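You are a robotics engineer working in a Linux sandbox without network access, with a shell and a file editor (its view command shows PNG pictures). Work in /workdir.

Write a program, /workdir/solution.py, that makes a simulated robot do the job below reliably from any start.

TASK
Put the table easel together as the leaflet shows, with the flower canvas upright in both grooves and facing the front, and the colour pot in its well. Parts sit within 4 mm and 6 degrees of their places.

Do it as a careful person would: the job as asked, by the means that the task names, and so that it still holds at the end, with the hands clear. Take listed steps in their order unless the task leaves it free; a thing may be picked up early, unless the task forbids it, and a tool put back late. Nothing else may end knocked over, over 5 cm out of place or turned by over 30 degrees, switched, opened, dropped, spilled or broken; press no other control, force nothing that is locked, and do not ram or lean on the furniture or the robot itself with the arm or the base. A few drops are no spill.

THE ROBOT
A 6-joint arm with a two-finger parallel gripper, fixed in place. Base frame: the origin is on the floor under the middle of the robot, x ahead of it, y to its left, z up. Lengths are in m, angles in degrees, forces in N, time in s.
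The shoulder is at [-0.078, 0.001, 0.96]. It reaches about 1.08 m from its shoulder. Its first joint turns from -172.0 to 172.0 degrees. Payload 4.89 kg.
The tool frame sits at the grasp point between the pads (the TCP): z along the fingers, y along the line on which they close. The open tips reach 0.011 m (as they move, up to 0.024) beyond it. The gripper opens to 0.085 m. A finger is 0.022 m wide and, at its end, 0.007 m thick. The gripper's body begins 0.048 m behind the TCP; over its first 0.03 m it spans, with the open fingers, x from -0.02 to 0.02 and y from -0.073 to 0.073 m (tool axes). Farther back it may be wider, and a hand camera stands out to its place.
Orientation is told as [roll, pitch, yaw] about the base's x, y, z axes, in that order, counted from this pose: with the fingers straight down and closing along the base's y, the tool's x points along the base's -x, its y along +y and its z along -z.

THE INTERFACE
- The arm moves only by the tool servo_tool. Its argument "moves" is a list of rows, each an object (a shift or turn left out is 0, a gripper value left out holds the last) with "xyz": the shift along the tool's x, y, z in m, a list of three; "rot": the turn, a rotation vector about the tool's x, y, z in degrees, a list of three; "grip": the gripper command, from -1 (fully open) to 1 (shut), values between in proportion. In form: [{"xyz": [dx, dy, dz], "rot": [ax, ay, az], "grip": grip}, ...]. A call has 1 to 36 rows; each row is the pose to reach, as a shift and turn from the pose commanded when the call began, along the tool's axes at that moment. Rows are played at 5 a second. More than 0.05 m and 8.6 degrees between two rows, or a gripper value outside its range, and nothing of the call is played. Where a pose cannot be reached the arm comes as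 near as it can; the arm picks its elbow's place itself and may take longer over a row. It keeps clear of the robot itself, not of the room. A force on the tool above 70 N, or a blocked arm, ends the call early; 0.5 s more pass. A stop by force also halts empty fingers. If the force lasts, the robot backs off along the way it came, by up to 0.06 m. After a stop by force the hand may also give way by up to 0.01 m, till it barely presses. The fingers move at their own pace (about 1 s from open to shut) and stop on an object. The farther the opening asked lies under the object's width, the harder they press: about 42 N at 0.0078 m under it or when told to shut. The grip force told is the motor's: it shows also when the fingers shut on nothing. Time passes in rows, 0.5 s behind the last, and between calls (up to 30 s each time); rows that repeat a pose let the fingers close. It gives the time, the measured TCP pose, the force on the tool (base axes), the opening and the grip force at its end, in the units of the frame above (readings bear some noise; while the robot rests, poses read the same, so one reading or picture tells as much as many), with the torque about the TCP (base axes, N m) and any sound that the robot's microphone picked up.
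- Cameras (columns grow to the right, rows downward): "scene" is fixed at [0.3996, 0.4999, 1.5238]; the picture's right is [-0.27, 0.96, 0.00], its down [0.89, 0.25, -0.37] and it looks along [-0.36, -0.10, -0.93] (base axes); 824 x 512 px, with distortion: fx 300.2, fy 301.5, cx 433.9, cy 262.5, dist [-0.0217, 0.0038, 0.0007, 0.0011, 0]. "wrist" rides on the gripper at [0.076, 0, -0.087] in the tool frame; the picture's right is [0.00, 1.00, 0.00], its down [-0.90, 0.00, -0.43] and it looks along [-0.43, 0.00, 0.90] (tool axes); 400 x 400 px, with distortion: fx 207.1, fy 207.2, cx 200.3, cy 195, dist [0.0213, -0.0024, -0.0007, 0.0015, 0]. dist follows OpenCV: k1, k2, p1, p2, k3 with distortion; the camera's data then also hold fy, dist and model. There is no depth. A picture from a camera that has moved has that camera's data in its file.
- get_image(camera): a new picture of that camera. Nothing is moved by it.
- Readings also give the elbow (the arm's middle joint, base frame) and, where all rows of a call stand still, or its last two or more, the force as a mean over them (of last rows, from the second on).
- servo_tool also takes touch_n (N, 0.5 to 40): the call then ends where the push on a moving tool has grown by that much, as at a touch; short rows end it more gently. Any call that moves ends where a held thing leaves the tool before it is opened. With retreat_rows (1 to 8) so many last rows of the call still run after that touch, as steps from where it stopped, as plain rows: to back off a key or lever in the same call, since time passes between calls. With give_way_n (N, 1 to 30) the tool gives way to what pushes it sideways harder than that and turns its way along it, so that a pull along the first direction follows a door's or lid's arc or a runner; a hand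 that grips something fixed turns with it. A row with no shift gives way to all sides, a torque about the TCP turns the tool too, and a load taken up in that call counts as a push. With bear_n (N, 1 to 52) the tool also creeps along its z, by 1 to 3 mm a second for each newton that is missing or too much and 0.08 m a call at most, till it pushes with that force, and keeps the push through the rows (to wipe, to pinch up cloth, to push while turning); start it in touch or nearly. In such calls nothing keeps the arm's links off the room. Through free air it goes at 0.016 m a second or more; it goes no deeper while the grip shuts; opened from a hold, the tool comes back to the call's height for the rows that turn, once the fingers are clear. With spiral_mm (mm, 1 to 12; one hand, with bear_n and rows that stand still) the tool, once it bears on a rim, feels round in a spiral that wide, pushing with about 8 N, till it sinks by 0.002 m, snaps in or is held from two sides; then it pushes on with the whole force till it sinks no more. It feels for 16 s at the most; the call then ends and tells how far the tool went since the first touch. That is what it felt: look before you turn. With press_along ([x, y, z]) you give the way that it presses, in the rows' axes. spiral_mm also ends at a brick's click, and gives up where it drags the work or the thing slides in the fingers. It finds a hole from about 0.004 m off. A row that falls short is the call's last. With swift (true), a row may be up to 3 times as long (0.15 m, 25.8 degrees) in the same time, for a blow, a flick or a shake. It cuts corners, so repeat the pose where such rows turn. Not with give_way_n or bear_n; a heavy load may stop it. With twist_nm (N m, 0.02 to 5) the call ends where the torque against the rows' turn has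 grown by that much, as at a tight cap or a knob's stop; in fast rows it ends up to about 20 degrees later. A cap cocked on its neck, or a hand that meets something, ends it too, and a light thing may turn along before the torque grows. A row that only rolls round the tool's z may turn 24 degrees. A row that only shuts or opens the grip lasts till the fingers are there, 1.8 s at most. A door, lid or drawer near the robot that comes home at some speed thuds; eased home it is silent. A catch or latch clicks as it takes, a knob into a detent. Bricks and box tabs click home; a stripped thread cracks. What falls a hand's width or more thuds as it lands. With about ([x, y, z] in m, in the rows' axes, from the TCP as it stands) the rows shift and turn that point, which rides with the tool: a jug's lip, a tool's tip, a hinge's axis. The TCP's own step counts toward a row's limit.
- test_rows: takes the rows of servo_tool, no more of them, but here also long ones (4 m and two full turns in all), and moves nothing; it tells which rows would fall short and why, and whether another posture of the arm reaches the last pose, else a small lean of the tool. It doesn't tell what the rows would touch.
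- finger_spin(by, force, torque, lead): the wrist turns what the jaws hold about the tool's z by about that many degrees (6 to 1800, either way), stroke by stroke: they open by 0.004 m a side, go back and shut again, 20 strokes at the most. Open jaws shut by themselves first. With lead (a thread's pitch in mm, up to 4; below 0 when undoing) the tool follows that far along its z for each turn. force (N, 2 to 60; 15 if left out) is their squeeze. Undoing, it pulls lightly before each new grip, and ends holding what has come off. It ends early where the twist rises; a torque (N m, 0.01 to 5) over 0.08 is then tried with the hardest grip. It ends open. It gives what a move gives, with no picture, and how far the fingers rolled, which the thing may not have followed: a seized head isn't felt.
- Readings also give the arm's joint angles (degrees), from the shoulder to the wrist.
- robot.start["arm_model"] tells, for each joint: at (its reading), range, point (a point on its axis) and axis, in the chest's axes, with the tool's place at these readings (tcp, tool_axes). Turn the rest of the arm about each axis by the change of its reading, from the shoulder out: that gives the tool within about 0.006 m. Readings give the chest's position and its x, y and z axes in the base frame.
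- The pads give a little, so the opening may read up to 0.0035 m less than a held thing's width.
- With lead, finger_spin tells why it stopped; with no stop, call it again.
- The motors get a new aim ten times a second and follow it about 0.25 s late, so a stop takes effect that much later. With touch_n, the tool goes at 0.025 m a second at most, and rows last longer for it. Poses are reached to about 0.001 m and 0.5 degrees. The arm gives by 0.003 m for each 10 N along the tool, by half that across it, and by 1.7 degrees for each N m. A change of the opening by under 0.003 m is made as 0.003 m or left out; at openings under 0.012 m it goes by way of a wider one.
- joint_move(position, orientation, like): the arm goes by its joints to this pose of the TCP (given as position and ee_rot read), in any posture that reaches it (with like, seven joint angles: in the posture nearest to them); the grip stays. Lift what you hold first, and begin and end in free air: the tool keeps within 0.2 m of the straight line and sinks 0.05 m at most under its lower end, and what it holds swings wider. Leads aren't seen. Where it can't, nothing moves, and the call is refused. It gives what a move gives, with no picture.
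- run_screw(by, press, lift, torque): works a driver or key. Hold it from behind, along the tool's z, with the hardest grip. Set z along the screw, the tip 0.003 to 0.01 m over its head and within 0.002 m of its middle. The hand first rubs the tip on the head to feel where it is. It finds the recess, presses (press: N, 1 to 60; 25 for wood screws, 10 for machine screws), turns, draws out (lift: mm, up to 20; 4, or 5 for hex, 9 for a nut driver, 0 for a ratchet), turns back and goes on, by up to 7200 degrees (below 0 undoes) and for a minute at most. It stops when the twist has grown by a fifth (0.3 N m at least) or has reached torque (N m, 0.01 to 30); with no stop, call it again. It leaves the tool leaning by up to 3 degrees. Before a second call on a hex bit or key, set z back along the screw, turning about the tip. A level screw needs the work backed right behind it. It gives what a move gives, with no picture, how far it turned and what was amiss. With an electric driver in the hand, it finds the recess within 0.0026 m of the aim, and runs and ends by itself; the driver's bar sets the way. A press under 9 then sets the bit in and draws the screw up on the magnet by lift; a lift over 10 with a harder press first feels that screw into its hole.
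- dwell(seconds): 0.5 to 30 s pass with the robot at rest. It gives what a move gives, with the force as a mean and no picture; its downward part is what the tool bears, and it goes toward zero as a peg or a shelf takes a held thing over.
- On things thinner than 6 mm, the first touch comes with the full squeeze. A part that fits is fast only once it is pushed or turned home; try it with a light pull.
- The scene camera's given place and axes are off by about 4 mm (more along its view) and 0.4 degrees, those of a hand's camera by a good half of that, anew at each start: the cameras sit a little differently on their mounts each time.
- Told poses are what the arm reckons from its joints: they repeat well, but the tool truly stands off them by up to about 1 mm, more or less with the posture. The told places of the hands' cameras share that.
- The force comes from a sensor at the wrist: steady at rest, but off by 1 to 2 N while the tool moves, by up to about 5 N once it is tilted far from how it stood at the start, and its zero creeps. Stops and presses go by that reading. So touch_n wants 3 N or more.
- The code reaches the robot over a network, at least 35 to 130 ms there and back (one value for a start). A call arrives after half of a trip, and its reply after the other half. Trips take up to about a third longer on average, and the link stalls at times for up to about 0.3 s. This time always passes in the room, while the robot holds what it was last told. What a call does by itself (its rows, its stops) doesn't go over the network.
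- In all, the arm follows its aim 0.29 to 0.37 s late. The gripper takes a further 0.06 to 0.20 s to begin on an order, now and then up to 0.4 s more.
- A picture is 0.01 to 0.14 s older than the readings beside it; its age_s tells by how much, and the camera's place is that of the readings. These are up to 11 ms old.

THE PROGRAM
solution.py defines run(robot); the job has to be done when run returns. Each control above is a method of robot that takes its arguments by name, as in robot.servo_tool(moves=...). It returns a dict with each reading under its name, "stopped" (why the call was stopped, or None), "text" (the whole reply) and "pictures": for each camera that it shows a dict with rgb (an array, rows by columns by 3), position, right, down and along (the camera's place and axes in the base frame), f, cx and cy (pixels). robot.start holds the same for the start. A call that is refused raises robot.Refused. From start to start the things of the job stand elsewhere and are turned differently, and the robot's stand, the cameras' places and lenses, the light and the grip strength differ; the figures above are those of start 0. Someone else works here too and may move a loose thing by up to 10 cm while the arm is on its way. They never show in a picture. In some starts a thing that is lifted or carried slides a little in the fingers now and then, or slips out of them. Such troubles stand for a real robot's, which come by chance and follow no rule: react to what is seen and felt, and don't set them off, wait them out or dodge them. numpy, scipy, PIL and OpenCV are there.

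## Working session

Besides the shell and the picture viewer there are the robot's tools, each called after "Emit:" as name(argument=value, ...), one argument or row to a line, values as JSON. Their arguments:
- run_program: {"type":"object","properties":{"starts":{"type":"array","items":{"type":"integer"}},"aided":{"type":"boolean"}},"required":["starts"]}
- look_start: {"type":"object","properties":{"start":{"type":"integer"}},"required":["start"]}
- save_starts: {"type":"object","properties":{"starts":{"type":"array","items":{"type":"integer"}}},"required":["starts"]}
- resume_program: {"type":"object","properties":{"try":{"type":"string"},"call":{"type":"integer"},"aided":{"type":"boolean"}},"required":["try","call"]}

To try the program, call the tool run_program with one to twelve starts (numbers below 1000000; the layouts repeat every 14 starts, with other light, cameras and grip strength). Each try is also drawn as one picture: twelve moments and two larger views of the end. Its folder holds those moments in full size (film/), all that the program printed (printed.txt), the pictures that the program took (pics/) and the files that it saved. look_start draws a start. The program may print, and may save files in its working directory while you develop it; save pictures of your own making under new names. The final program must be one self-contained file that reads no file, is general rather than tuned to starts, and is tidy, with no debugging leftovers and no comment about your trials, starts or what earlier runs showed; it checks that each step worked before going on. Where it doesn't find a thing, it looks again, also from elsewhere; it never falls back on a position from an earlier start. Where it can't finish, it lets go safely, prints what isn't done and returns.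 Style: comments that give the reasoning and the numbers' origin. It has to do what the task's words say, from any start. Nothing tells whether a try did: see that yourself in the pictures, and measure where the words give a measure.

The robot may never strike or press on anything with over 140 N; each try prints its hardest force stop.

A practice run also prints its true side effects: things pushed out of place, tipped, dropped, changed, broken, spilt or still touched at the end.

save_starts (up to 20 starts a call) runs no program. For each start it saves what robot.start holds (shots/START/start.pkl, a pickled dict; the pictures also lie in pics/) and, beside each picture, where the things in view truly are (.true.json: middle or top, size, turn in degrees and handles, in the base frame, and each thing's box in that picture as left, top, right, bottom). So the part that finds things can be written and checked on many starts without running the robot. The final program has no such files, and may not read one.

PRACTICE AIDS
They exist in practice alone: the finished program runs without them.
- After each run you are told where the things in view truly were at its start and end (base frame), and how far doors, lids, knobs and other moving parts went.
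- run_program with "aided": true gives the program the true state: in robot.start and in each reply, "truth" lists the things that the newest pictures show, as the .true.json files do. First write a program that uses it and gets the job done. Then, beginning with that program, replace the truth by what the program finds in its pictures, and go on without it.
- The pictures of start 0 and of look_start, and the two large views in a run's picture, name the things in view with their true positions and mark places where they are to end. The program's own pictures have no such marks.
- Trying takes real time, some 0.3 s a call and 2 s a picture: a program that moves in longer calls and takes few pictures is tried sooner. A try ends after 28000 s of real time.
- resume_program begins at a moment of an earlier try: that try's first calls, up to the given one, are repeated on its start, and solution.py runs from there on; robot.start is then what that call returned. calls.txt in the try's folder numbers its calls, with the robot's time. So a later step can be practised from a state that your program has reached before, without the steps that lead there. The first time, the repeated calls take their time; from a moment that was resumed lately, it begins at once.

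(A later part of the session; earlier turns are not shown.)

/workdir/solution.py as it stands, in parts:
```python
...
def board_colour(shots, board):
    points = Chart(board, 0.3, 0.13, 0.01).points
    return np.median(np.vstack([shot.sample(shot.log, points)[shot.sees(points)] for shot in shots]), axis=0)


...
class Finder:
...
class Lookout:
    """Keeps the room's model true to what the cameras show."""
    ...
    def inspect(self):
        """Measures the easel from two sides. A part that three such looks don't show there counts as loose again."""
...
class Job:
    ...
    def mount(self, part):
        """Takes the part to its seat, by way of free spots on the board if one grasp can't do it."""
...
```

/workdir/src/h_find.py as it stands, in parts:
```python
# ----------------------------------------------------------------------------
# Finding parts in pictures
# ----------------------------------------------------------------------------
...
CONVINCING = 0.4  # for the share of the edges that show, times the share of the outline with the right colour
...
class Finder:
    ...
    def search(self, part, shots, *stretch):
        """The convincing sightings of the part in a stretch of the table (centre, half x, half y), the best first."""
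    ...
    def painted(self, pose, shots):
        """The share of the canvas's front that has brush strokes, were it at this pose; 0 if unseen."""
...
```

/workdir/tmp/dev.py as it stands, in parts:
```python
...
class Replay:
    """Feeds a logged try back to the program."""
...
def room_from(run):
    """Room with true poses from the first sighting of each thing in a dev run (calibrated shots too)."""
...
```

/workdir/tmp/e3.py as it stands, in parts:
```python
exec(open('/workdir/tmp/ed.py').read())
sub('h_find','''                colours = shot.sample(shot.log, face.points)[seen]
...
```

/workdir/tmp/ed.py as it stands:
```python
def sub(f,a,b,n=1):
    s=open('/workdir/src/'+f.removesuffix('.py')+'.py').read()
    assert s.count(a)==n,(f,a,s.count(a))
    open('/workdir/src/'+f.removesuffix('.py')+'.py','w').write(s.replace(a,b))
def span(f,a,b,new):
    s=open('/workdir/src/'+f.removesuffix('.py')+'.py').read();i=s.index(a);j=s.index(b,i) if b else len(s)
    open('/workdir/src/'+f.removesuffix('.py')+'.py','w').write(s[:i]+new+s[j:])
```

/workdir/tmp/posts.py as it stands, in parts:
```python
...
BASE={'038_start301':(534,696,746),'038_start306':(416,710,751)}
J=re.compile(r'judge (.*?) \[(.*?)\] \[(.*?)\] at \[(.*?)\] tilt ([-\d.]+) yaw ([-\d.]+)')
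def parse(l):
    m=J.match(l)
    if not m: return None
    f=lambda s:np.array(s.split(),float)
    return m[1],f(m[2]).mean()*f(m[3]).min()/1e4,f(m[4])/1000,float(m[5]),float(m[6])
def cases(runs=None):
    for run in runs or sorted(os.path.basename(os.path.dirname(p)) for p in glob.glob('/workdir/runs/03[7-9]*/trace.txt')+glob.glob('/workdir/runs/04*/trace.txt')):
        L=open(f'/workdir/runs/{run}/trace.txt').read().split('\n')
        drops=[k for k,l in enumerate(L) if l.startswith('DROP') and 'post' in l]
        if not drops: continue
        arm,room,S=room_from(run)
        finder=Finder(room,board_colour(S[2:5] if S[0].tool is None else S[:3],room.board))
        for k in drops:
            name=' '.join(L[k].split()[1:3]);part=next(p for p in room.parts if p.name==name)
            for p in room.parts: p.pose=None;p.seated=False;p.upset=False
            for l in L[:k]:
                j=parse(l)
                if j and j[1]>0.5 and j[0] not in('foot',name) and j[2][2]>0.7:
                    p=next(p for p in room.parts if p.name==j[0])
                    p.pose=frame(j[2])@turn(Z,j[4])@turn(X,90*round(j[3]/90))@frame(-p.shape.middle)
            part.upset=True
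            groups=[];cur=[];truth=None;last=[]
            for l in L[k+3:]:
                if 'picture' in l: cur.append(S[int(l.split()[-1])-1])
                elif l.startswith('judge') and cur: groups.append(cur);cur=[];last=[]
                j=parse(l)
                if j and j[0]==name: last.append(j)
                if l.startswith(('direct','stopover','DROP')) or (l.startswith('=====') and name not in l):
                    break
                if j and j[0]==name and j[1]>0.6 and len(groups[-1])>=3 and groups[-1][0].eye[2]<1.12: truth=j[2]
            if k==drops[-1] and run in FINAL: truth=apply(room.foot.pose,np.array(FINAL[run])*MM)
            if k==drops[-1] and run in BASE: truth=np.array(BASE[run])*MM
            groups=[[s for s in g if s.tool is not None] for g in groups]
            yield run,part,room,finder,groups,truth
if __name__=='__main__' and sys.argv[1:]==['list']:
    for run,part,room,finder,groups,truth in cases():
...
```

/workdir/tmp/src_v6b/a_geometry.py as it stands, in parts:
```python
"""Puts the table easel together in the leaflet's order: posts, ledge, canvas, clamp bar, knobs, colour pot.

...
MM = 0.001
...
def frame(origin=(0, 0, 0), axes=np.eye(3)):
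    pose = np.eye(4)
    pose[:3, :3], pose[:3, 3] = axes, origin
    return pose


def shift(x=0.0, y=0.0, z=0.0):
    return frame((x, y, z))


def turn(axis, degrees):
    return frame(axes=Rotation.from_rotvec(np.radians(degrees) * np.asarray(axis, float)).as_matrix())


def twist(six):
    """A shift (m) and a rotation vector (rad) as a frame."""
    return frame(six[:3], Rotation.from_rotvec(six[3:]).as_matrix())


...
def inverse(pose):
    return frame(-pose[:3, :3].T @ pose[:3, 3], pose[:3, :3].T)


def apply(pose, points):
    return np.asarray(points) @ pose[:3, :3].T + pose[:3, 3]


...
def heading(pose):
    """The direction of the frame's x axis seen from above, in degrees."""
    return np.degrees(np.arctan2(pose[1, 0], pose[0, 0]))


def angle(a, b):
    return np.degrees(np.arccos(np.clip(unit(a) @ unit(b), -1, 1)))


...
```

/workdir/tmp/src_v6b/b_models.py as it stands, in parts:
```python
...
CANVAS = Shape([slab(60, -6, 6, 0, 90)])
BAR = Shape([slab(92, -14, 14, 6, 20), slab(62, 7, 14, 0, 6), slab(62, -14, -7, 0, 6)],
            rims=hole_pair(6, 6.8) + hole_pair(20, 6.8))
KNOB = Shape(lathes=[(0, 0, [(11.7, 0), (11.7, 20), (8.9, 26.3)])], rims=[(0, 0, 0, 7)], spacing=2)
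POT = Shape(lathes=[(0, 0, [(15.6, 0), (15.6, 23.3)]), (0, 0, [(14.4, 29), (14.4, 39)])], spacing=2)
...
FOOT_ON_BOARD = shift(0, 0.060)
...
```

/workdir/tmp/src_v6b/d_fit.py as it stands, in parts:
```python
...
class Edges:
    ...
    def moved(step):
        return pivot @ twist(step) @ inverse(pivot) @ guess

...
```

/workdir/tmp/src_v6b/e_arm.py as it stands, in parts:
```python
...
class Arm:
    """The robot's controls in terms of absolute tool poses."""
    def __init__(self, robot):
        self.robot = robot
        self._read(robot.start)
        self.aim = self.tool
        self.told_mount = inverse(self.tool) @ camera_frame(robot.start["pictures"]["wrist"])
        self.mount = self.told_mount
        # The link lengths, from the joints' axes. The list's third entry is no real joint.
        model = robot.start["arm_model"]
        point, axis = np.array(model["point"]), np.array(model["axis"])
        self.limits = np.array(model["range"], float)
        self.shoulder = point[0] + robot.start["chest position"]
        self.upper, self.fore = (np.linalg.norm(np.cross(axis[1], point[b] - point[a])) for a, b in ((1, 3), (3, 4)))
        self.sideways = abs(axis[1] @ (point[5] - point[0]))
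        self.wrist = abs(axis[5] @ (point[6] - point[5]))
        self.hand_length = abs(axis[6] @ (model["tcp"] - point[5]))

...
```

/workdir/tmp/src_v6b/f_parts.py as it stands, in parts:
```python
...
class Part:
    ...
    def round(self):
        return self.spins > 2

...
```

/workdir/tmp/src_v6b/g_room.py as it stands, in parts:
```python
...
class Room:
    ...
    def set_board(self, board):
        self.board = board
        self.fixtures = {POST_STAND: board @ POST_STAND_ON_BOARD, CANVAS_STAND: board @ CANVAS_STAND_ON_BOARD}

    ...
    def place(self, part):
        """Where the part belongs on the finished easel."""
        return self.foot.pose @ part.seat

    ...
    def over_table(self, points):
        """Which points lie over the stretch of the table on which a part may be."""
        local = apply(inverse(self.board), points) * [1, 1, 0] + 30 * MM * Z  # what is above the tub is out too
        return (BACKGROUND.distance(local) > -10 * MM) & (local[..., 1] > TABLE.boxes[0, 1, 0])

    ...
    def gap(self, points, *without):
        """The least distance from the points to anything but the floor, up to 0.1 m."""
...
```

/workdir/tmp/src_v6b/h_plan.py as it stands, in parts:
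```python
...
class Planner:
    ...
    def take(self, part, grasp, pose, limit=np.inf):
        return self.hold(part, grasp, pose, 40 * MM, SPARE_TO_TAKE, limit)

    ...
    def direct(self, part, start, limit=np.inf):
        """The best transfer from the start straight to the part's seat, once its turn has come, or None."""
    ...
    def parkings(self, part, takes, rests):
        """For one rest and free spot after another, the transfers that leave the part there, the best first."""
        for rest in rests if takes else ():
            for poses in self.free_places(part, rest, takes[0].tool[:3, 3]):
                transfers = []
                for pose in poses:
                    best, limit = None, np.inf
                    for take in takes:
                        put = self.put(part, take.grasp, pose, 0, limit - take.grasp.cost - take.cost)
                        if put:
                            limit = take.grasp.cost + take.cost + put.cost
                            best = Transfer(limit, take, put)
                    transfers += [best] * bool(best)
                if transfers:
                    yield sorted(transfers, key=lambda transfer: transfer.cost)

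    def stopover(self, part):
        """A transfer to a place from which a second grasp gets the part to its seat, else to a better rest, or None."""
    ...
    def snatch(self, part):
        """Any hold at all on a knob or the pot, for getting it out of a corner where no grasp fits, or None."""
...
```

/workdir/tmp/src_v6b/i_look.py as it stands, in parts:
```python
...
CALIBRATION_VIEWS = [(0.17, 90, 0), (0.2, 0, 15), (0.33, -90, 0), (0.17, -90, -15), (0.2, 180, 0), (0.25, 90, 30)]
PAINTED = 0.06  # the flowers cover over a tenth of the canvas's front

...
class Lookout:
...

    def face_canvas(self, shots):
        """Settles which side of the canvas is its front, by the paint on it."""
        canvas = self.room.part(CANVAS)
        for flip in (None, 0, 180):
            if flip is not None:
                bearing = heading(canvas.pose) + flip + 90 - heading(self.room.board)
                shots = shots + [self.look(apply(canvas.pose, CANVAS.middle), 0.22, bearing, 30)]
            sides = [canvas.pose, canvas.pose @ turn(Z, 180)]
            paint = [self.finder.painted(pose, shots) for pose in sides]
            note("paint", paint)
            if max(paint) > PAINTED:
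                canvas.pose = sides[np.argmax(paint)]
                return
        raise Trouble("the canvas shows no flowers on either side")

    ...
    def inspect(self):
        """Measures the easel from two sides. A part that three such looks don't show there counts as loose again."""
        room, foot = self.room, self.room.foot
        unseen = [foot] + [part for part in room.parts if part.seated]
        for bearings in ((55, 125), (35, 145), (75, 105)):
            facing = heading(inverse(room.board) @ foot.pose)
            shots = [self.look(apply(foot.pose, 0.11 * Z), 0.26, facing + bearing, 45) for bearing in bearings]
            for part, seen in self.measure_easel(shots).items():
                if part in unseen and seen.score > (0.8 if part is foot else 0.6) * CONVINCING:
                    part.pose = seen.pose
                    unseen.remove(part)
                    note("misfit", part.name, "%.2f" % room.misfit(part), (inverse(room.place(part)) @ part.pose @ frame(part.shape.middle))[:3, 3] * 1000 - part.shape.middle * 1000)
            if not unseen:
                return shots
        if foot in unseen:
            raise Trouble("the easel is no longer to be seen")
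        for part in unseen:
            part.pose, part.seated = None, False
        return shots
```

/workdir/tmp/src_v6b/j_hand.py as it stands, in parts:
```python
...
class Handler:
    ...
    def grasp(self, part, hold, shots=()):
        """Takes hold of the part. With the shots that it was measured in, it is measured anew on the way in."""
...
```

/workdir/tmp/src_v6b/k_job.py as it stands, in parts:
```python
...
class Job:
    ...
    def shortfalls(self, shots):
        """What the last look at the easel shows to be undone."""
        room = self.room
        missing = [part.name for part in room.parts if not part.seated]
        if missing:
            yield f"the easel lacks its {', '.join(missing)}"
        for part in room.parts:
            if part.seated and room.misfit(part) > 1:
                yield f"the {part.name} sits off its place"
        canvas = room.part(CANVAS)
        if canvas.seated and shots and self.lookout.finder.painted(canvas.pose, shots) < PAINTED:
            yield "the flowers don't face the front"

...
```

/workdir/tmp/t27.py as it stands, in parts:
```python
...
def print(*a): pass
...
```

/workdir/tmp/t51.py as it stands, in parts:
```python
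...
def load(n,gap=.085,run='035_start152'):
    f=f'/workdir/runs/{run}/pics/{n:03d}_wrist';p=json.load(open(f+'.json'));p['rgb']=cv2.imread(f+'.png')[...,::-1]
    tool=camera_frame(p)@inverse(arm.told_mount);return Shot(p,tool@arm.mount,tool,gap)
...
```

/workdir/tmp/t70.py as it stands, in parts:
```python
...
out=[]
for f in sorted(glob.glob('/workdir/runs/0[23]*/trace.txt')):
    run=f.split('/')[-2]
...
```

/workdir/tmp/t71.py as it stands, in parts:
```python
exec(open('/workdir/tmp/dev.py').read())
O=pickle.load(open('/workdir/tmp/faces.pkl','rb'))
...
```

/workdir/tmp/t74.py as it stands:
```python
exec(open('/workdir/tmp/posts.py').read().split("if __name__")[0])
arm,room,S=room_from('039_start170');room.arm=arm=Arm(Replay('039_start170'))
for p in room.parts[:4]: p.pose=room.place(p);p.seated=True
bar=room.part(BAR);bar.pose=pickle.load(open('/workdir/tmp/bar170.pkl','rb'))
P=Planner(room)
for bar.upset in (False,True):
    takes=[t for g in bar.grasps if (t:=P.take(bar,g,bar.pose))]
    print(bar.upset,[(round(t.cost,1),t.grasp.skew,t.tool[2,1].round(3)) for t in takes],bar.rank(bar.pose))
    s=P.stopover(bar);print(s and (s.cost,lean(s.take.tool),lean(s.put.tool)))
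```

```bash
cd /workdir && cat > tmp/t75.py <<'EOF'
exec(open('/workdir/tmp/posts.py').read().split("if __name__")[0])
# the laid-out state of each recorded try, and the moves of parts that the hand hadn't touched
D={}
for f in sorted(glob.glob('/workdir/runs/0[23]*/trace.txt')):
    run=f.split('/')[-2]
    if int(run[:3])<23 or not os.path.exists(f.replace('trace.txt','log.pkl')): continue
    L=open(f).read().split('\n');first={};touched=set();cur=None;moved={}
    if any(l.startswith('DROP') for l in L): continue
    for l in L:
        if l.startswith('====='): cur=' '.join(l.split()[2:-1])
        if l.startswith('truth2'): touched.add(cur)
        j=parse(l)
        if j and j[1]>.6 and j[0] not in touched and j[0]!='foot' and j[2][2]>.7:
            if cur is None: first[j[0]]=j
            elif j[0] in first and j[0]==cur and np.linalg.norm(j[2]-first[j[0]][2])>.03: moved[j[0]]=j
    try: m=[l for l in L if l.startswith('board [')][0]
    except IndexError: continue
    B=twist(np.array(re.search(r'\[(.*?)\]',m).group(1).split(),float)/1000)
    start=pickle.load(open(f.replace('trace.txt','log.pkl'),'rb'))[0][2]
    start['pictures']={'wrist':{k:v for k,v in start['pictures']['wrist'].items() if k!='rgb'}}
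    sh=np.array(start['arm_model']['point'][0])+start['chest position'];n=int(run.split('start')[1])
    D[run]=(n%14,B,first,start)
    for k,j in moved.items():
        a=first[k];print(run,n%14,k,'moved %.0f'%(np.linalg.norm(j[2]-a[2])*1000),'turn %.0f'%((j[4]-a[4]+90)%180-90),'from',(apply(inverse(B),a[2])[:2]*1000).round(),'to',(apply(inverse(B),j[2])[:2]*1000).round(),'reach %.2f -> %.2f'%(np.hypot(*(a[2]-sh)[:2]),np.hypot(*(j[2]-sh)[:2])),'tilt',a[3],j[3])
pickle.dump(D,open('/workdir/tmp/laid.pkl','wb'))
print(len(D))
for lay in range(14):
    print(lay,[ (r[9:],np.round(np.array(s['arm_model']['point'][0])+s['chest position'],2)[:2].tolist(),'%.2f'%np.hypot(*(F['clamp bar'][2]-np.array(s['arm_model']['point'][0])-s['chest position'])[:2]) if 'clamp bar' in F else None) for r,(l,B,F,s) in D.items() if l==lay][:5])
EOF
python3 tmp/t75.py
```

```text
023_start101 3 right post moved 69 turn 0 from [-259.   87.] to [-190.   89.] reach 0.74 -> 0.75 tilt 0.2 0.1
023_start103 5 right post moved 70 turn 0 from [-260.   92.] to [-190.   90.] reach 0.59 -> 0.61 tilt 0.1 0.2
023_start105 7 right post moved 71 turn 0 from [-261.   95.] to [-190.   90.] reach 0.61 -> 0.63 tilt 0.1 0.4
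023_start105 7 clamp bar moved 53 turn 0 from [254. -92.] to [241. -41.] reach 0.79 -> 0.81 tilt 0.1 0.3
023_start106 8 right post moved 69 turn 0 from [-258.   89.] to [-190.   90.] reach 0.62 -> 0.65 tilt 0.2 0.5
024_start106 8 right post moved 69 turn 0 from [-258.   89.] to [-190.   90.] reach 0.62 -> 0.65 tilt 0.2 0.5
024_start107 9 right post moved 69 turn 0 from [-258.   87.] to [-190.   90.] reach 0.68 -> 0.72 tilt 0.5 0.1
024_start109 11 right post moved 69 turn 0 from [-260.   88.] to [-191.   89.] reach 0.67 -> 0.69 tilt 0.1 0.2
024_start112 0 right post moved 70 turn 0 from [-260.   92.] to [-190.   90.] reach 0.71 -> 0.74 tilt 0.1 0.1
024_start113 1 right knob moved 88 turn 0 from [-183.  179.] to [-268.  200.] reach 0.67 -> 0.66 tilt 0.0 0.3
028_start113 1 clamp bar moved 63 turn 0 from [266. -84.] to [207. -61.] reach 0.78 -> 0.74 tilt 0.0 0.6
028_start219 9 ledge moved 59 turn 1 from [-200.  -94.] to [-143. -105.] reach 0.56 -> 0.58 tilt 0.2 0.1
028_start225 1 right post moved 69 turn 0 from [-259.   92.] to [-190.   90.] reach 0.56 -> 0.58 tilt 0.1 0.2
028_start229 5 left knob moved 61 turn -0 from [-378.  140.] to [-373.  201.] reach 0.63 -> 0.69 tilt 0.0 0.4
028_start236 12 clamp bar moved 69 turn -1 from [300. -65.] to [237. -36.] reach 0.87 -> 0.84 tilt 1.0 0.5
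028_start247 9 left knob moved 84 turn -85 from [-109.  169.] to [-28. 195.] reach 0.82 -> 0.89 tilt 90.0 90.0
030_start20 6 right post moved 70 turn 0 from [-260.   90.] to [-190.   90.] reach 0.60 -> 0.63 tilt 0.3 0.1
030_start20 6 left knob moved 301 turn -1 from [-349.  -18.] to [-50. -50.] reach 0.48 -> 0.58 tilt 90.0 90.0
030_start23 9 right post moved 68 turn 0 from [-257.   93.] to [-190.   90.] reach 0.69 -> 0.72 tilt 0.1 0.3
030_start23 9 clamp bar moved 82 turn -1 from [200. -90.] to [123. -64.] reach 0.86 -> 0.81 tilt 0.0 0.3
031_start20 6 right post moved 70 turn 0 from [-260.   90.] to [-190.   90.] reach 0.60 -> 0.63 tilt 0.3 0.2
031_start20 6 left knob moved 166 turn -67 from [-349.  -18.] to [-201.  -91.] reach 0.48 -> 0.46 tilt 90.0 90.1
031_start23 9 right post moved 68 turn 0 from [-257.   93.] to [-190.   90.] reach 0.69 -> 0.72 tilt 0.2 0.3
031_start23 9 left knob moved 276 turn -2 from [-109.  170.] to [-202.  -89.] reach 0.83 -> 0.56 tilt 90.0 89.7
032_start117 5 right post moved 67 turn 0 from [-257.   91.] to [-190.   90.] reach 0.59 -> 0.61 tilt 0.2 0.4
032_start118 6 right post moved 72 turn 0 from [-262.   90.] to [-190.   90.] reach 0.60 -> 0.63 tilt 0.2 0.1
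032_start119 7 right post moved 72 turn 0 from [-262.   91.] to [-190.   90.] reach 0.60 -> 0.63 tilt 0.3 0.3
032_start120 8 right post moved 71 turn 0 from [-261.   93.] to [-190.   91.] reach 0.62 -> 0.65 tilt 0.5 0.4
032_start121 9 colour pot moved 65 turn 0 from [  0. -90.] to [-64. -92.] reach 0.70 -> 0.65 tilt 0.0 0.2
032_start124 12 right knob moved 96 turn 0 from [-282.   53.] to [-294.  -42.] reach 0.61 -> 0.51 tilt 0.0 0.2
032_start127 1 right post moved 70 turn 0 from [-260.   90.] to [-190.   90.] reach 0.56 -> 0.58 tilt 0.1 0.1
033_start129 3 left knob moved 53 turn -45 from [-191.   15.] to [-162.  -29.] reach 0.68 -> 0.65 tilt 0.0 0.2
033_start130 4 right knob moved 80 turn 0 from [-218.  -16.] to [-142.  -43.] reach 0.59 -> 0.60 tilt 0.0 0.2
033_start132 6 right post moved 70 turn 0 from [-260.   91.] to [-190.   90.] reach 0.60 -> 0.63 tilt 0.5 0.2
033_start135 9 right post moved 65 turn -0 from [-255.   90.] to [-190.   90.] reach 0.69 -> 0.71 tilt 0.4 0.4
033_start136 10 right post moved 66 turn 0 from [-256.   93.] to [-190.   90.] reach 0.72 -> 0.74 tilt 0.0 0.2
033_start136 10 left knob moved 51 turn -0 from [-198.  -12.] to [-158.  -44.] reach 0.64 -> 0.63 tilt 0.0 0.1
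033_start139 13 right post moved 69 turn 0 from [-259.   93.] to [-190.   90.] reach 0.77 -> 0.75 tilt 0.2 0.5
036_start152 12 right post moved 66 turn 0 from [-256.   89.] to [-190.   90.] reach 0.65 -> 0.67 tilt 0.0 0.1
039_start164 10 right post moved 70 turn -0 from [-261.   89.] to [-191.   90.] reach 0.71 -> 0.74 tilt 0.7 0.7
039_start166 12 right post moved 69 turn 0 from [-259.   86.] to [-190.   90.] reach 0.65 -> 0.67 tilt 0.1 0.1
039_start169 1 left knob moved 30 turn 0 from [-182.  179.] to [-153.  188.] reach 0.67 -> 0.69 tilt 0.0 0.2
039_start170 2 right post moved 66 turn -0 from [-256.   89.] to [-190.   90.] reach 0.69 -> 0.70 tilt 0.2 0.3
039_start170 2 clamp bar moved 59 turn 36 from [340.  57.] to [385.  95.] reach 0.97 -> 1.03 tilt 10.6 4.5
039_start173 5 right post moved 71 turn 0 from [-261.   92.] to [-191.   90.] reach 0.59 -> 0.61 tilt 0.1 0.3
039_start173 5 left knob moved 81 turn 47 from [-150.   12.] to [-226.   40.] reach 0.55 -> 0.55 tilt 0.0 0.2
039_start175 7 right post moved 70 turn 0 from [-260.   92.] to [-190.   90.] reach 0.61 -> 0.63 tilt 0.2 0.3
039_start175 7 right knob moved 181 turn -24 from [-324.  -81.] to [-202.   52.] reach 0.42 -> 0.59 tilt 0.0 90.0
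73
0 [('112', [0.06, 0.0], '0.89'), ('126', [0.06, 0.0], '0.88'), ('168', [0.06, 0.0], '0.88')]
1 [('113', [0.06, 0.0], '0.77'), ('113', [0.06, 0.0], '0.78'), ('225', [0.06, 0.0], '0.79'), ('113', [0.06, 0.0], '0.78'), ('127', [0.06, -0.0], '0.78')]
2 [('100', [0.06, 0.0], '0.97'), ('114', [0.06, -0.0], '0.97'), ('212', [0.06, 0.0], '0.97'), ('240', [0.06, 0.0], '0.97'), ('128', [0.06, 0.0], '0.97')]
3 [('101', [0.06, 0.0], '0.91'), ('115', [0.06, 0.0], '0.91'), ('255', [0.06, 0.0], '0.91'), ('129', [0.06, -0.0], '0.91'), ('171', [0.06, 0.0], '0.91')]
4 [('102', [0.06, 0.0], '0.86'), ('116', [0.06, -0.0], '0.86'), ('130', [0.06, 0.0], '0.86'), ('172', [0.06, 0.0], '0.86')]
5 [('103', [0.06, 0.0], '0.79'), ('229', [0.06, 0.0], '0.79'), ('117', [0.06, -0.0], '0.79'), ('131', [0.06, 0.0], '0.79'), ('173', [0.06, 0.0], '0.79')]
6 [('104', [0.06, 0.0], '0.75'), ('230', [0.06, 0.0], '0.75'), ('230', [0.06, 0.0], '0.75'), ('20', [0.06, 0.0], '0.75'), ('20', [0.06, 0.0], '0.75')]
7 [('105', [0.06, -0.0], '0.79'), ('119', [0.06, 0.0], '0.79'), ('133', [0.06, 0.0], '0.79'), ('175', [0.06, -0.0], '0.82')]
8 [('106', [0.06, -0.0], '0.89'), ('106', [0.06, -0.0], '0.90'), ('232', [0.06, -0.0], '0.89'), ('120', [0.06, 0.0], '0.89'), ('134', [0.06, 0.0], '0.89')]
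9 [('107', [0.06, 0.0], '0.87'), ('219', [0.06, 0.0], '0.86'), ('247', [0.06, -0.0], '0.86'), ('247', [0.06, -0.0], '0.86'), ('23', [0.06, 0.0], '0.86')]
10 [('108', [0.06, -0.0], '0.92'), ('122', [0.06, 0.0], '0.92'), ('136', [0.06, 0.0], '0.92'), ('164', [0.06, 0.0], '0.94')]
11 [('109', [0.06, 0.0], '0.90'), ('123', [0.06, 0.0], '0.90'), ('137', [0.06, 0.0], '0.90'), ('165', [0.06, 0.0], '0.90')]
12 [('110', [0.06, 0.0], '0.87'), ('236', [0.06, 0.0], '0.87'), ('124', [0.06, -0.0], '0.86'), ('138', [0.06, 0.0], '0.87'), ('152', [0.06, -0.0], '0.86')]
13 [('111', [0.06, 0.0], '0.85'), ('111', [0.06, 0.0], '0.85'), ('125', [0.06, 0.0], '0.85'), ('139', [0.06, -0.0], '0.85'), ('167', [0.06, -0.0], '0.85')]
```

```bash
cd /workdir && cat > tmp/mc.py <<'EOF'
exec(open('/workdir/tmp/dev.py').read())
from scipy.optimize import linprog
D=pickle.load(open('/workdir/tmp/laid.pkl','rb'))
class Stub:
    def __init__(s,start): s.start=start
def settle(room,shape,pose):
    """lowest centre of mass over the board and the table, by small tilts"""
    for _ in range(3):
        P=apply(pose,shape.skin);c=apply(pose,shape.middle);loc=apply(inverse(room.board),P)
        floor=room.board[2,3]-.009*~((abs(loc[:,0])<.33)&(abs(loc[:,1])<.15));r=P-c
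        x=linprog([1,0,0],A_ub=-np.c_[np.ones(len(P)),r[:,1],-r[:,0]],b_ub=P[:,2]-floor,bounds=[(None,None),(-.2,.2),(-.2,.2)]).x
        pose=frame(c+x[0]*Z,Rotation.from_rotvec([x[1],x[2],0]).as_matrix())@frame(-c)@pose
    return pose
def laid(layout):
    run=[r for r,v in D.items() if v[0]==layout and len(v[2])==8][-1];_,B,F,start=D[run]
    arm=Arm(Stub(start));room=Room(arm);room.set_board(B);room.foot.pose=B@FOOT_ON_BOARD
    for p in room.parts:
        j=F[p.name];p.pose=frame(j[2])@turn(Z,j[4])@turn(X,90*round(j[3]/90))@frame(-p.shape.middle)
    return room
def samples(name,n,seed=0,layouts=range(14)):
    for layout in layouts:
        rng=np.random.default_rng(seed+layout);room=laid(layout);part=next(p for p in room.parts if p.name==name)
        for p in room.parts[:room.parts.index(part)]: p.pose=room.place(p);p.seated=True
        home=part.pose;k=0
        for _ in range(200):
            a=rng.uniform(0,6.283);c=apply(home,part.shape.middle)
            pose=frame(c+rng.uniform(.05,.1)*np.array([np.cos(a),np.sin(a),0])+.02*Z)@turn(Z,rng.uniform(-45,45))@frame(-c)@home
            pose=settle(room,part.shape,pose)
            if room.gap(apply(pose,part.shape.skin),part)<.008 or not room.over_table(apply(pose,part.shape.middle)): continue
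            if part.round and 3<angle(pose[:3,2],Z)<80: continue
            part.pose=pose;part.tried=[];part.upset=False;k+=1
            yield layout,room,part
            if k==n: break
def plan(room,part):
    P=Planner(room)
    if P.direct(part,part.pose): return 'direct'
    if P.stopover(part): return 'via'
    if (part.shape in (KNOB,POT) or hasattr(P,'tows')) and P.snatch(part): return 'snatch'
    return 'NONE'
if __name__=='__main__':
    for name in sys.argv[2:]:
        tally=collections.Counter();bad=[]
        for layout,room,part in samples(name,int(sys.argv[1])):
            r=plan(room,part);tally[r]+=1
            if r=='NONE':
                c=apply(part.pose,part.shape.middle);bad.append((layout,part.pose))
                print(name,layout,(apply(inverse(room.board),c)*1000).round(),'yaw %.0f tilt %.0f reach %.2f'%(heading(part.pose),angle(part.pose[:3,2],Z),np.hypot(*(c-room.arm.shoulder)[:2])),'takes',sum(bool(Planner(room).take(part,g,part.pose)) for g in part.grasps),flush=True)
        print(name,tally,flush=True);pickle.dump(bad,open('/workdir/tmp/bad_%s.pkl'%name.replace(' ','_'),'wb'))
EOF
(timeout 570 python3 tmp/mc.py 16 "clamp bar" > tmp/o0.txt 2>&1 & timeout 570 python3 tmp/mc.py 10 ledge > tmp/o1.txt 2>&1; wait); cat tmp/o0.txt tmp/o1.txt
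```

```text
clamp bar 2 [347. -13.   1.] yaw 88 tilt 0 reach 0.93 takes 0
clamp bar 2 [412.  49.   1.] yaw 99 tilt 0 reach 1.02 takes 0
clamp bar Counter({'direct': 210, 'via': 12, 'NONE': 2})
ledge Counter({'direct': 138, 'via': 2})
```

```bash
cd /workdir && cat > tmp/e4.py <<'EOF'
exec(open('/workdir/tmp/ed.py').read())
sub('h_plan','''                        put = self.put(part, take.grasp, pose, 0, limit - take.grasp.cost - take.cost)
''','''                        # A skewed hand may touch down with its lower finger, while the part is a hair above the board.
                        above = shift(z=abs(take.grasp.skew) / 10 * MM) @ pose
                        put = self.put(part, take.grasp, above, 0, limit - take.grasp.cost - take.cost)
''')
sub('i_look','''PAINTED = 0.06  # the flowers cover over a tenth of the canvas's front''',
 '''PAINTED = 0.06  # strokes cover 0.1 to 0.3 of the canvas's front; stray edges make up 0.03 of its back at most''')
sub('i_look','''                if part in unseen and seen.score > (0.8 if part is foot else 0.6) * CONVINCING:
''','''                if part.shape is CANVAS and not room.part(BAR).seated and not self.flowers_show(seen.pose, shots):
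                    continue  # once the bar is on, it could no longer be turned round
                if part in unseen and seen.score > (0.8 if part is foot else 0.6) * CONVINCING:
''')
sub('i_look','''    def face_canvas(self, shots):
''','''    def flowers_show(self, pose, shots):
        """Whether the shots show the flowers on the front of a canvas at this pose."""
        return self.finder.painted(pose, shots) > PAINTED

    def face_canvas(self, shots):
''')
sub('k_job','''self.lookout.finder.painted(canvas.pose, shots) < PAINTED''','''not self.lookout.flowers_show(canvas.pose, shots)''')
EOF
python3 tmp/e4.py && python3 tmp/t74.py && (timeout 540 python3 tmp/mc.py 8 "right knob" "left knob" > tmp/o0.txt 2>&1 & timeout 540 python3 tmp/mc.py 10 "colour pot" > tmp/o1.txt 2>&1; wait); cat tmp/o0.txt tmp/o1.txt
```

```text
False [(np.float64(6.6), -26, np.float64(-0.405)), (np.float64(6.3), 26, np.float64(0.405)), (np.float64(6.9), -26, np.float64(-0.405)), (np.float64(6.5), 26, np.float64(0.405))] 0
(np.float64(20.059882563503134), np.float64(26.01551080487956), np.float64(29.79346373267034))
True [(np.float64(6.6), -26, np.float64(-0.405)), (np.float64(6.3), 26, np.float64(0.405)), (np.float64(6.9), -26, np.float64(-0.405)), (np.float64(6.5), 26, np.float64(0.405))] 0
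(np.float64(20.059882563503134), np.float64(26.01551080487956), np.float64(29.79346373267034))
right knob Counter({'direct': 112})
colour pot Counter({'direct': 140})
```

```bash
cd /workdir && cat build.py tmp/drops.py; sed -n '/mount colour pot/,$p' runs/039_start175/trace.txt | grep -v "^judge" | cut -c1-220 | head -24
```

```text
import glob,sys,re
s=''.join(open(f).read() for f in sorted(glob.glob('/workdir/src/*.py')))
if 'dev' in sys.argv:
    s+=open('/workdir/tmp/hook.py').read()
    for a in sys.argv[2:]: s+=open('/workdir/tmp/drops.py').read()+'DROPS = '+a+'\n'
else: s=re.sub(r'(?m)^ *note\(.*\n','',s)
compile(s,'solution.py','exec')
open('/workdir/solution.py','w').write(s); print(len(s.split('\n')),'lines')


# Practice only: each part is let fall on its way, and where it lands is noted.
def _drops():
    import random
    plain = Handler.carry
    state = {"rng": None, "n": collections.Counter()}
    def carry(self, part, put):
        arm, room = self.arm, self.room
        rng = state["rng"] = state["rng"] or random.Random(str(arm.robot.start["position"]))
        if state["n"][part] >= DROPS.get(part.name, 0):
            return plain(self, part, put)
        state["n"][part] += 1
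        hover = shift(z=10 * MM) @ self.way_in(part)[0] @ self.spin(part, put) @ inverse(self.in_hand)
        here = arm.aim
        lowest = max(min(here[2, 3], hover[2, 3]), room.board[2, 3] + 50 * MM + here[2, 3] - room.body(here)[:, 2].min())
        rows = room.route(here, hover, lowest)
        k = rng.randrange(1, len(rows) + 1)
        rows = rows + rows[-1:] * 3
        if k > 30:
            arm.play(rows[:k - 30]); rows, k = rows[k - 30:], 30
        moves = [{"xyz": s[:3].tolist(), "rot": np.degrees(s[3:]).tolist()} for s in (untwist(inverse(arm.aim) @ p) for p in rows[:k + 3])]
        for m in moves[k:]:
            m["grip"] = float(np.clip(1 - 2 * (arm.gap + 0.008) / FULL_OPENING, -1, 1))
        arm._servo(moves); arm.aim = arm.tool
        note("DROP", part.name, "row", k, "of", len(rows) - 3, "at", apply(inverse(room.foot.pose) @ self.carried(), part.shape.middle) * 1000)
        arm.grip(0)
        arm.robot.dwell(seconds=2)
        arm.robot.get_image(camera="scene")
        for t in TRUTH or []:
            if t["name"].split()[-1] == part.name.split()[-1]:
                note("LANDED", t["name"], apply(inverse(room.foot.pose), t["centre"]) * 1000, "tilt", t.get("tilt"), "yaw", t.get("yaw"))
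        raise Trouble("dropped")
    Handler.carry = carry
_drops()
===== mount colour pot 0
   #215 servo t=506.8 n=25  p=[0.5014, 0.3789, 0.8832] r=[-0.1, -15.0, 0.6] F=[-0.5, 0.3, 0.6] gap=0.0851  
   #216 picture 75
   #217 servo t=510.9 n=15  p=[0.4997, 0.3783, 0.8834] r=[-0.1, -15.1, 80.8] F=[-0.2, -0.3, -0.6] gap=0.0851  
   #218 picture 76
direct 1.7392728755420697 0.02974634632176252 0.2940675658108222
   #219 servo t=515.7 n=1 grip p=[0.4997, 0.3783, 0.8834] r=[-0.1, -15.1, 80.7] F=[-0.2, -0.3, -0.4] gap=0.0571  
   #220 servo t=518.5 n=10  p=[0.4987, 0.3788, 0.8462] r=[-0.1, 0.0, 29.8] F=[-0.1, 0.2, -0.1] gap=0.0571  
   #221 picture 77
   #222 servo t=520.0 n=2  p=[0.4988, 0.3788, 0.8462] r=[-0.1, 0.0, 29.9] F=[-0.5, 0.1, 0.0] gap=0.0571  
   #223 servo t=523.6 n=14 {'touch_n': 5} p=[0.4989, 0.3791, 0.7916] r=[-0.1, 0.0, 29.9] F=[-0.5, 0.3, 0.2] gap=0.0571  
   #224 picture 78
   #225 servo t=525.5 n=1 grip p=[0.4989, 0.379, 0.7916] r=[-0.1, 0.0, 29.9] F=[-0.7, 0.1, 0.4] gap=0.0314  
   #226 picture 79
truth at [498.8 378.9 768.4] tilt 0.1 yaw 29.9
truth2 at [498.9 379.  768.7] tilt 0.2 yaw 29.9
   #227 servo t=527.9 n=7 {'touch_n': 10} p=[0.4984, 0.3786, 0.8161] r=[-0.1, 0.0, 29.9] F=[-0.3, 0.0, -1.0] gap=0.0284  
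   #228 picture 80
truth at [498.4 378.6 793.2] tilt 0.2 yaw 29.9
hold SLID 0.43 px still 0.28 [ 0.6  0.3 12.9  0.2 -7.2 -0. ]
truth2 at [498.5 378.9 780.8] tilt 6.4 yaw 30.0
!! Trouble: found no free way for the hand.
   #229 servo t=530.3 n=1 grip p=[0.4984, 0.3786, 0.8161] r=[-0.1, 0.0, 29.9] F=[-0.1, 0.1, -1.0] gap=0.0284  
   #230 servo t=532.5 n=7 {'touch_n': 10} p=[0.4989, 0.3789, 0.8416] r=[-0.1, 0.0, 29.9] F=[-0.8, -0.1, -1.1] gap=0.0284  
```

```bash
cd /workdir && python3 build.py dev && python3 tmp/lint.py; (timeout 570 python3 tmp/mc.py 8 "left knob" > tmp/o0.txt 2>&1; cat tmp/o0.txt)
```

```text
2158 lines
run unused {'print', 'start', 'Refused'}
unused def __post_init__
unused def __getattr__
['note', 'err', 'open', 'pickle', 'truth']
```

Emit:
run_program(
  starts=[164,170],
)

```text
start 164: the program ran to its end; ended at 619 s after 272 calls; force stops 0; side effects: none; picture: runs/040_start164/film.png
truly, at the start (base frame, m): easel post middle [0.355, 0.677, 0.834], turned 0.0 degrees; post knob middle [0.166, 0.644, 0.754], turned -108.0 degrees; easel post middle [0.285, 0.677, 0.834], turned 0.0 degrees; post knob middle [0.347, 0.575, 0.763], turned -155.0 degrees; easel ledge middle [0.345, 0.493, 0.759], turned 0.0 degrees; flower canvas middle [0.785, 0.652, 0.794], turned -90.0 degrees; clamp bar middle [0.841, 0.495, 0.759], turned 21.0 degrees; sealed colour pot middle [0.532, 0.503, 0.769], turned -77.0 degrees
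truly, at the end (base frame, m): easel post middle [0.617, 0.647, 0.84], turned -15.0 degrees; post knob middle [0.617, 0.647, 0.925], turned -124.0 degrees; easel post middle [0.473, 0.647, 0.84], turned -15.0 degrees; post knob middle [0.473, 0.647, 0.925], turned -110.0 degrees; easel ledge middle [0.546, 0.623, 0.795], turned 0.0 degrees; flower canvas middle [0.546, 0.647, 0.844], turned 0.0 degrees; clamp bar middle [0.546, 0.647, 0.893], turned 0.0 degrees; sealed colour pot middle [0.546, 0.606, 0.81], turned -17.0 degrees; easel foot middle [0.545, 0.64, 0.767], turned 0.0 degrees; easel work board middle [0.545, 0.587, 0.759], turned 0.0 degrees; painting shirt middle [0.486, 0.935, 0.776], its own corners (two of the hem, then the upper outer ends) [[0.49, 0.856, 0.745], [0.482, 0.928, 0.745], [0.584, 0.984, 0.745], [0.409, 0.88, 0.745]], the middle of its top edge [0.509, 1.019, 0.749], 21% lying open; washing tub middle [0.495, 0.932, 0.782], turned 0.0 degrees
truly, parts that move: white kit box right front ear turns from 90 (shut) to 0 (open) degrees: -0 at the start, -0 to -0 on the way, -0 at the end; white kit box right side turns from 90 (shut) to 0 (open) degrees: 0 at the start, 0 to 0 on the way, 0 at the end; white kit box right back ear turns from 90 (shut) to 0 (open) degrees: 0 at the start, 0 to 0 on the way, 0 at the end; white kit box right lid wing turns from 90 (shut) to 0 (open) degrees: 0 at the start, 0 to 0 on the way, 0 at the end; white kit box inner wall turns from 90 (shut) to 0 (open) degrees: -0 at the start, -0 to -0 on the way, -0 at the end
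The easel is together.

start 170: the program ran to its end; ended at 720 s after 299 calls; force stops 0; side effects: none; picture: runs/040_start170/film.png
truly, at the start (base frame, m): easel post middle [0.255, 0.677, 0.834], turned 0.0 degrees; post knob middle [0.152, 0.73, 0.763], turned 147.0 degrees; easel post middle [0.185, 0.677, 0.834], turned 0.0 degrees; post knob middle [0.289, 0.76, 0.752], turned 174.0 degrees; easel ledge middle [0.245, 0.493, 0.759], turned 0.0 degrees; flower canvas middle [0.685, 0.652, 0.794], turned -90.0 degrees; clamp bar middle [0.785, 0.643, 0.757], turned 116.0 degrees; sealed colour pot middle [0.425, 0.482, 0.769], turned -77.0 degrees
truly, at the end (base frame, m): easel post middle [0.373, 0.647, 0.84], turned -14.0 degrees; post knob middle [0.517, 0.647, 0.925], turned 87.0 degrees; easel post middle [0.517, 0.647, 0.84], turned -13.0 degrees; post knob middle [0.373, 0.647, 0.925], turned -120.0 degrees; easel ledge middle [0.445, 0.622, 0.795], turned 0.0 degrees; flower canvas middle [0.444, 0.646, 0.844], turned 0.0 degrees; clamp bar middle [0.446, 0.646, 0.893], turned 180.0 degrees; sealed colour pot middle [0.444, 0.606, 0.81], turned -32.0 degrees; easel foot middle [0.445, 0.639, 0.767], turned 0.0 degrees; easel work board middle [0.445, 0.587, 0.759], turned 0.0 degrees; painting shirt middle [0.386, 0.935, 0.776], its own corners (two of the hem, then the upper outer ends) [[0.39, 0.856, 0.745], [0.382, 0.928, 0.745], [0.484, 0.984, 0.745], [0.309, 0.88, 0.745]], the middle of its top edge [0.409, 1.019, 0.749], 21% lying open; washing tub middle [0.395, 0.932, 0.782], turned 0.0 degrees
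Trouble: the left knob is no longer where it was.
The easel is together.
```

```bash
cd /workdir && cat > tmp/t76.py <<'EOF'
exec(open('/workdir/tmp/mc.py').read().split("if __name__")[0])
for layout,room,part in samples('left knob',3,layouts=range(int(sys.argv[1]),14,2)):
    t=time.process_time();r=plan(room,part);c=apply(part.pose,part.shape.middle)
    print(layout,r,(apply(inverse(room.board),c)*1000).round(),'tilt %.0f %.1fs'%(angle(part.pose[:3,2],Z),time.process_time()-t),flush=True)
EOF
(timeout 400 python3 tmp/t76.py 0 > tmp/o0.txt 2>&1 & timeout 400 python3 tmp/t76.py 1 > tmp/o1.txt 2>&1; wait); cat tmp/o0.txt tmp/o1.txt; sed -n 365,385p runs/039_start170/trace.txt | cut -c1-150; grep -n "" runs/039_start170/calls.txt | sed -n 132,142p | cut -c1-160
```

```text
0 direct [-249.    9.   13.] tilt 0 0.8s
0 direct [-275.    4.   13.] tilt 0 0.7s
0 direct [-175.   17.   13.] tilt 0 0.7s
2 via [-251.  163.    6.] tilt 110 15.6s
2 via [-236.  161.    6.] tilt 110 16.1s
2 via [-244.  205.    2.] tilt 90 14.2s
4 direct [-147.  -42.   13.] tilt 0 0.7s
4 direct [-148.   23.   13.] tilt 0 1.0s
4 direct [-199.  -72.   13.] tilt 0 0.7s
6 direct [-415.  -34.    2.] tilt 90 6.7s
6 direct [-420.   53.    2.] tilt 90 6.5s
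6 direct [-380.  -77.    2.] tilt 90 6.3s
8 via [-139.  184.    2.] tilt 90 10.9s
8 snatch [-142.  126.   11.] tilt 90 4.5s
8 via [-18. 182.   2.] tilt 90 20.6s
10 direct [-140.  -28.   13.] tilt 0 0.6s
10 direct [-153.   49.   13.] tilt 0 0.8s
10 direct [-232.  -97.   13.] tilt 0 0.7s
12 direct [-22. 133.  13.] tilt 0 3.7s
12 direct [ 36. 143.  13.] tilt 0 1.0s
12 direct [ 53. 131.  13.] tilt 0 6.5s
1 direct [-279.  172.    4.] tilt 0 0.7s
1 direct [-236.  196.    4.] tilt 0 1.3s
1 direct [-237.  174.    4.] tilt 0 0.6s
3 direct [-138.   47.   13.] tilt 0 6.1s
3 direct [-239.  -12.   13.] tilt 0 0.8s
3 direct [-249.   23.   13.] tilt 0 0.7s
5 direct [-120.  -73.   13.] tilt 0 0.7s
5 direct [-194.   41.   13.] tilt 0 0.7s
5 direct [-111.  -46.   13.] tilt 0 0.7s
7 direct [-268.  -14.   13.] tilt 0 0.7s
7 direct [-295.   20.   13.] tilt 0 0.7s
7 direct [-272.  -16.   13.] tilt 0 0.7s
9 via [-64. 123.  11.] tilt 90 18.0s
9 snatch [-17. 173.   2.] tilt 90 6.7s
9 via [-38. 106.  11.] tilt 90 18.4s
11 direct [-276.   -2.   13.] tilt 0 0.7s
11 direct [-260.   -9.   13.] tilt 0 0.7s
11 direct [-207.  -36.   13.] tilt 0 0.7s
13 direct [-51. 174.   4.] tilt 0 4.0s
13 direct [-147.  130.   13.] tilt 0 0.9s
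13 direct [-218.  164.    4.] tilt 0 0.8s
misfit foot 0.00 [0. 0. 0.]
misfit right post 0.12 [0.3 0.4 0.2]
misfit left post 0.15 [0.1 0.5 0.3]
misfit ledge 0.15 [-0.4  0.   0.4]
misfit canvas 0.36 [-0.2  0.5 -1.4]
===== mount clamp bar 0
   #137 servo t=328.4 n=23  p=[0.7539, 0.6323, 0.9335] r=[-0.2, -15.1, 16.7] F=[-1.0, 0.0, -0.2] gap=0.0851  
   #138 picture 53
   #139 servo t=331.4 n=10  p=[0.7741, 0.6131, 0.9335] r=[-0.1, -15.2, 66.5] F=[-0.7, 0.1, 0.2] gap=0.0851  
   #140 picture 54
judge clamp bar [96.4 97.2] [99.4 99.3] at [830.  682.2 753.8] tilt 4.1 yaw 151.5
judge clamp bar [27.1 29.5] [25.3 26.2] at [779.9 646.7 752.6] tilt 8.8 yaw 100.8
   #141 servo t=336.0 n=14  p=[0.7527, 0.6787, 0.9164] r=[0.2, -30.2, 1.4] F=[-0.1, -0.5, -0.8] gap=0.0851  
   #142 picture 55
   #143 servo t=340.5 n=17  p=[0.8205, 0.6059, 0.9165] r=[0.0, -29.9, 81.4] F=[-0.3, -0.3, 0.0] gap=0.0851  
   #144 picture 56
judge clamp bar [97.4 95.7] [98.9 99.7] at [829.8 681.9 754.2] tilt 4.5 yaw 151.7
judge clamp bar [97.4 95.7] [98.9 99.7] at [829.8 681.9 754.2] tilt 4.5 yaw 151.7
!! Trouble: no grasp gets the clamp bar to its seat.
   #145 servo t=347.7 n=11  p=[0.3852, 0.5589, 0.9876] r=[-0.2, -45.1, 55.3] F=[0.5, -0.9, -0.7] gap=0.0851  
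   #146 picture 57
132:132 316.3 s servo_tool
133:133 317.6 s servo_tool
134:134 317.7 s get_image
135:135 322.1 s servo_tool
136:136 322.2 s get_image
137:137 328.4 s servo_tool
138:138 328.4 s get_image
139:139 331.4 s servo_tool
140:140 331.5 s get_image
141:141 336.0 s servo_tool
142:142 336.1 s get_image
```

```bash
cd /workdir && python3 - <<'EOF'
exec(open('/workdir/tmp/posts.py').read().split("if __name__")[0])
run='039_start170';arm,room,S=room_from(run);L=open(f'runs/{run}/trace.txt').read().split('\n')
poses={}
for l in L[:369]:
    j=parse(l)
    if j and j[1]>.55 and j[2][2]>.7 and j[0]!='foot':
        p=next(p for p in room.parts if p.name==j[0]);poses[j[0]]=(frame(j[2])@turn(Z,j[4])@turn(X,90*round(j[3]/90))@frame(-p.shape.middle)).tolist()
start=Replay(run).start
st=dict(mount=arm.mount.tolist(),board=room.board.tolist(),poses=poses,white=board_colour(S[2:5],room.board).tolist(),model={k:np.array(v).tolist() for k,v in start['arm_model'].items()})
open('tmp/resume.py','w').write('''

ST = %r
def _stock(self):
    room=self.room;self.arm.mount=np.array(ST["mount"]);room.set_board(np.array(ST["board"]));room.foot.pose=room.board@FOOT_ON_BOARD
    self.finder=Finder(room,np.array(ST["white"]))
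    for k,p in enumerate(room.parts): p.pose=np.array(ST["poses"][p.name]);p.seated=k<4
    self.inspect()
Lookout.take_stock=_stock
_run2=run
def run(robot):
    robot.start.setdefault("arm_model",ST["model"])
    _run2(robot)
'''%st)
print({k:(np.array(v)[:3,3]*1000).round() for k,v in poses.items()})
EOF
python3 build.py dev && cat tmp/resume.py >> solution.py
```

```text
{'right post': array([517., 647., 755.]), 'left post': array([373., 647., 755.]), 'ledge': array([444., 646., 785.]), 'canvas': array([445., 647., 797.]), 'clamp bar': array([785., 643., 746.]), 'right knob': array([152., 730., 748.]), 'left knob': array([290., 746., 751.]), 'colour pot': array([425., 482., 748.])}
2158 lines
```

Emit:
resume_program(
  try="039_start170",
  call=136,
)

```text
start 170: the program ran to its end; ended at 762 s after 178 calls; force stops 0; side effects: none; picture: runs/041_start170/film.png
truly, at the start (base frame, m): easel post middle [0.255, 0.677, 0.834], turned 0.0 degrees; post knob middle [0.152, 0.73, 0.763], turned 147.0 degrees; easel post middle [0.185, 0.677, 0.834], turned 0.0 degrees; post knob middle [0.289, 0.76, 0.752], turned 174.0 degrees; easel ledge middle [0.245, 0.493, 0.759], turned 0.0 degrees; flower canvas middle [0.685, 0.652, 0.794], turned -90.0 degrees; clamp bar middle [0.785, 0.643, 0.757], turned 116.0 degrees; sealed colour pot middle [0.425, 0.482, 0.769], turned -77.0 degrees
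truly, at the end (base frame, m): easel post middle [0.373, 0.647, 0.84], turned 0.0 degrees; post knob middle [0.517, 0.646, 0.925], turned 177.0 degrees; easel post middle [0.517, 0.647, 0.84], turned -15.0 degrees; post knob middle [0.373, 0.647, 0.925], turned 99.0 degrees; easel ledge middle [0.445, 0.623, 0.795], turned 0.0 degrees; flower canvas middle [0.445, 0.647, 0.844], turned 0.0 degrees; clamp bar middle [0.446, 0.647, 0.893], turned 0.0 degrees; sealed colour pot middle [0.445, 0.606, 0.81], turned -32.0 degrees; easel foot middle [0.445, 0.639, 0.767], turned 0.0 degrees; easel work board middle [0.445, 0.587, 0.759], turned 0.0 degrees; painting shirt middle [0.386, 0.935, 0.776], its own corners (two of the hem, then the upper outer ends) [[0.39, 0.856, 0.745], [0.382, 0.928, 0.745], [0.484, 0.984, 0.745], [0.309, 0.88, 0.745]], the middle of its top edge [0.409, 1.019, 0.749], 21% lying open; washing tub middle [0.395, 0.932, 0.782], turned 0.0 degrees
Trouble: the clamp bar did not come up.
The easel is together.
```

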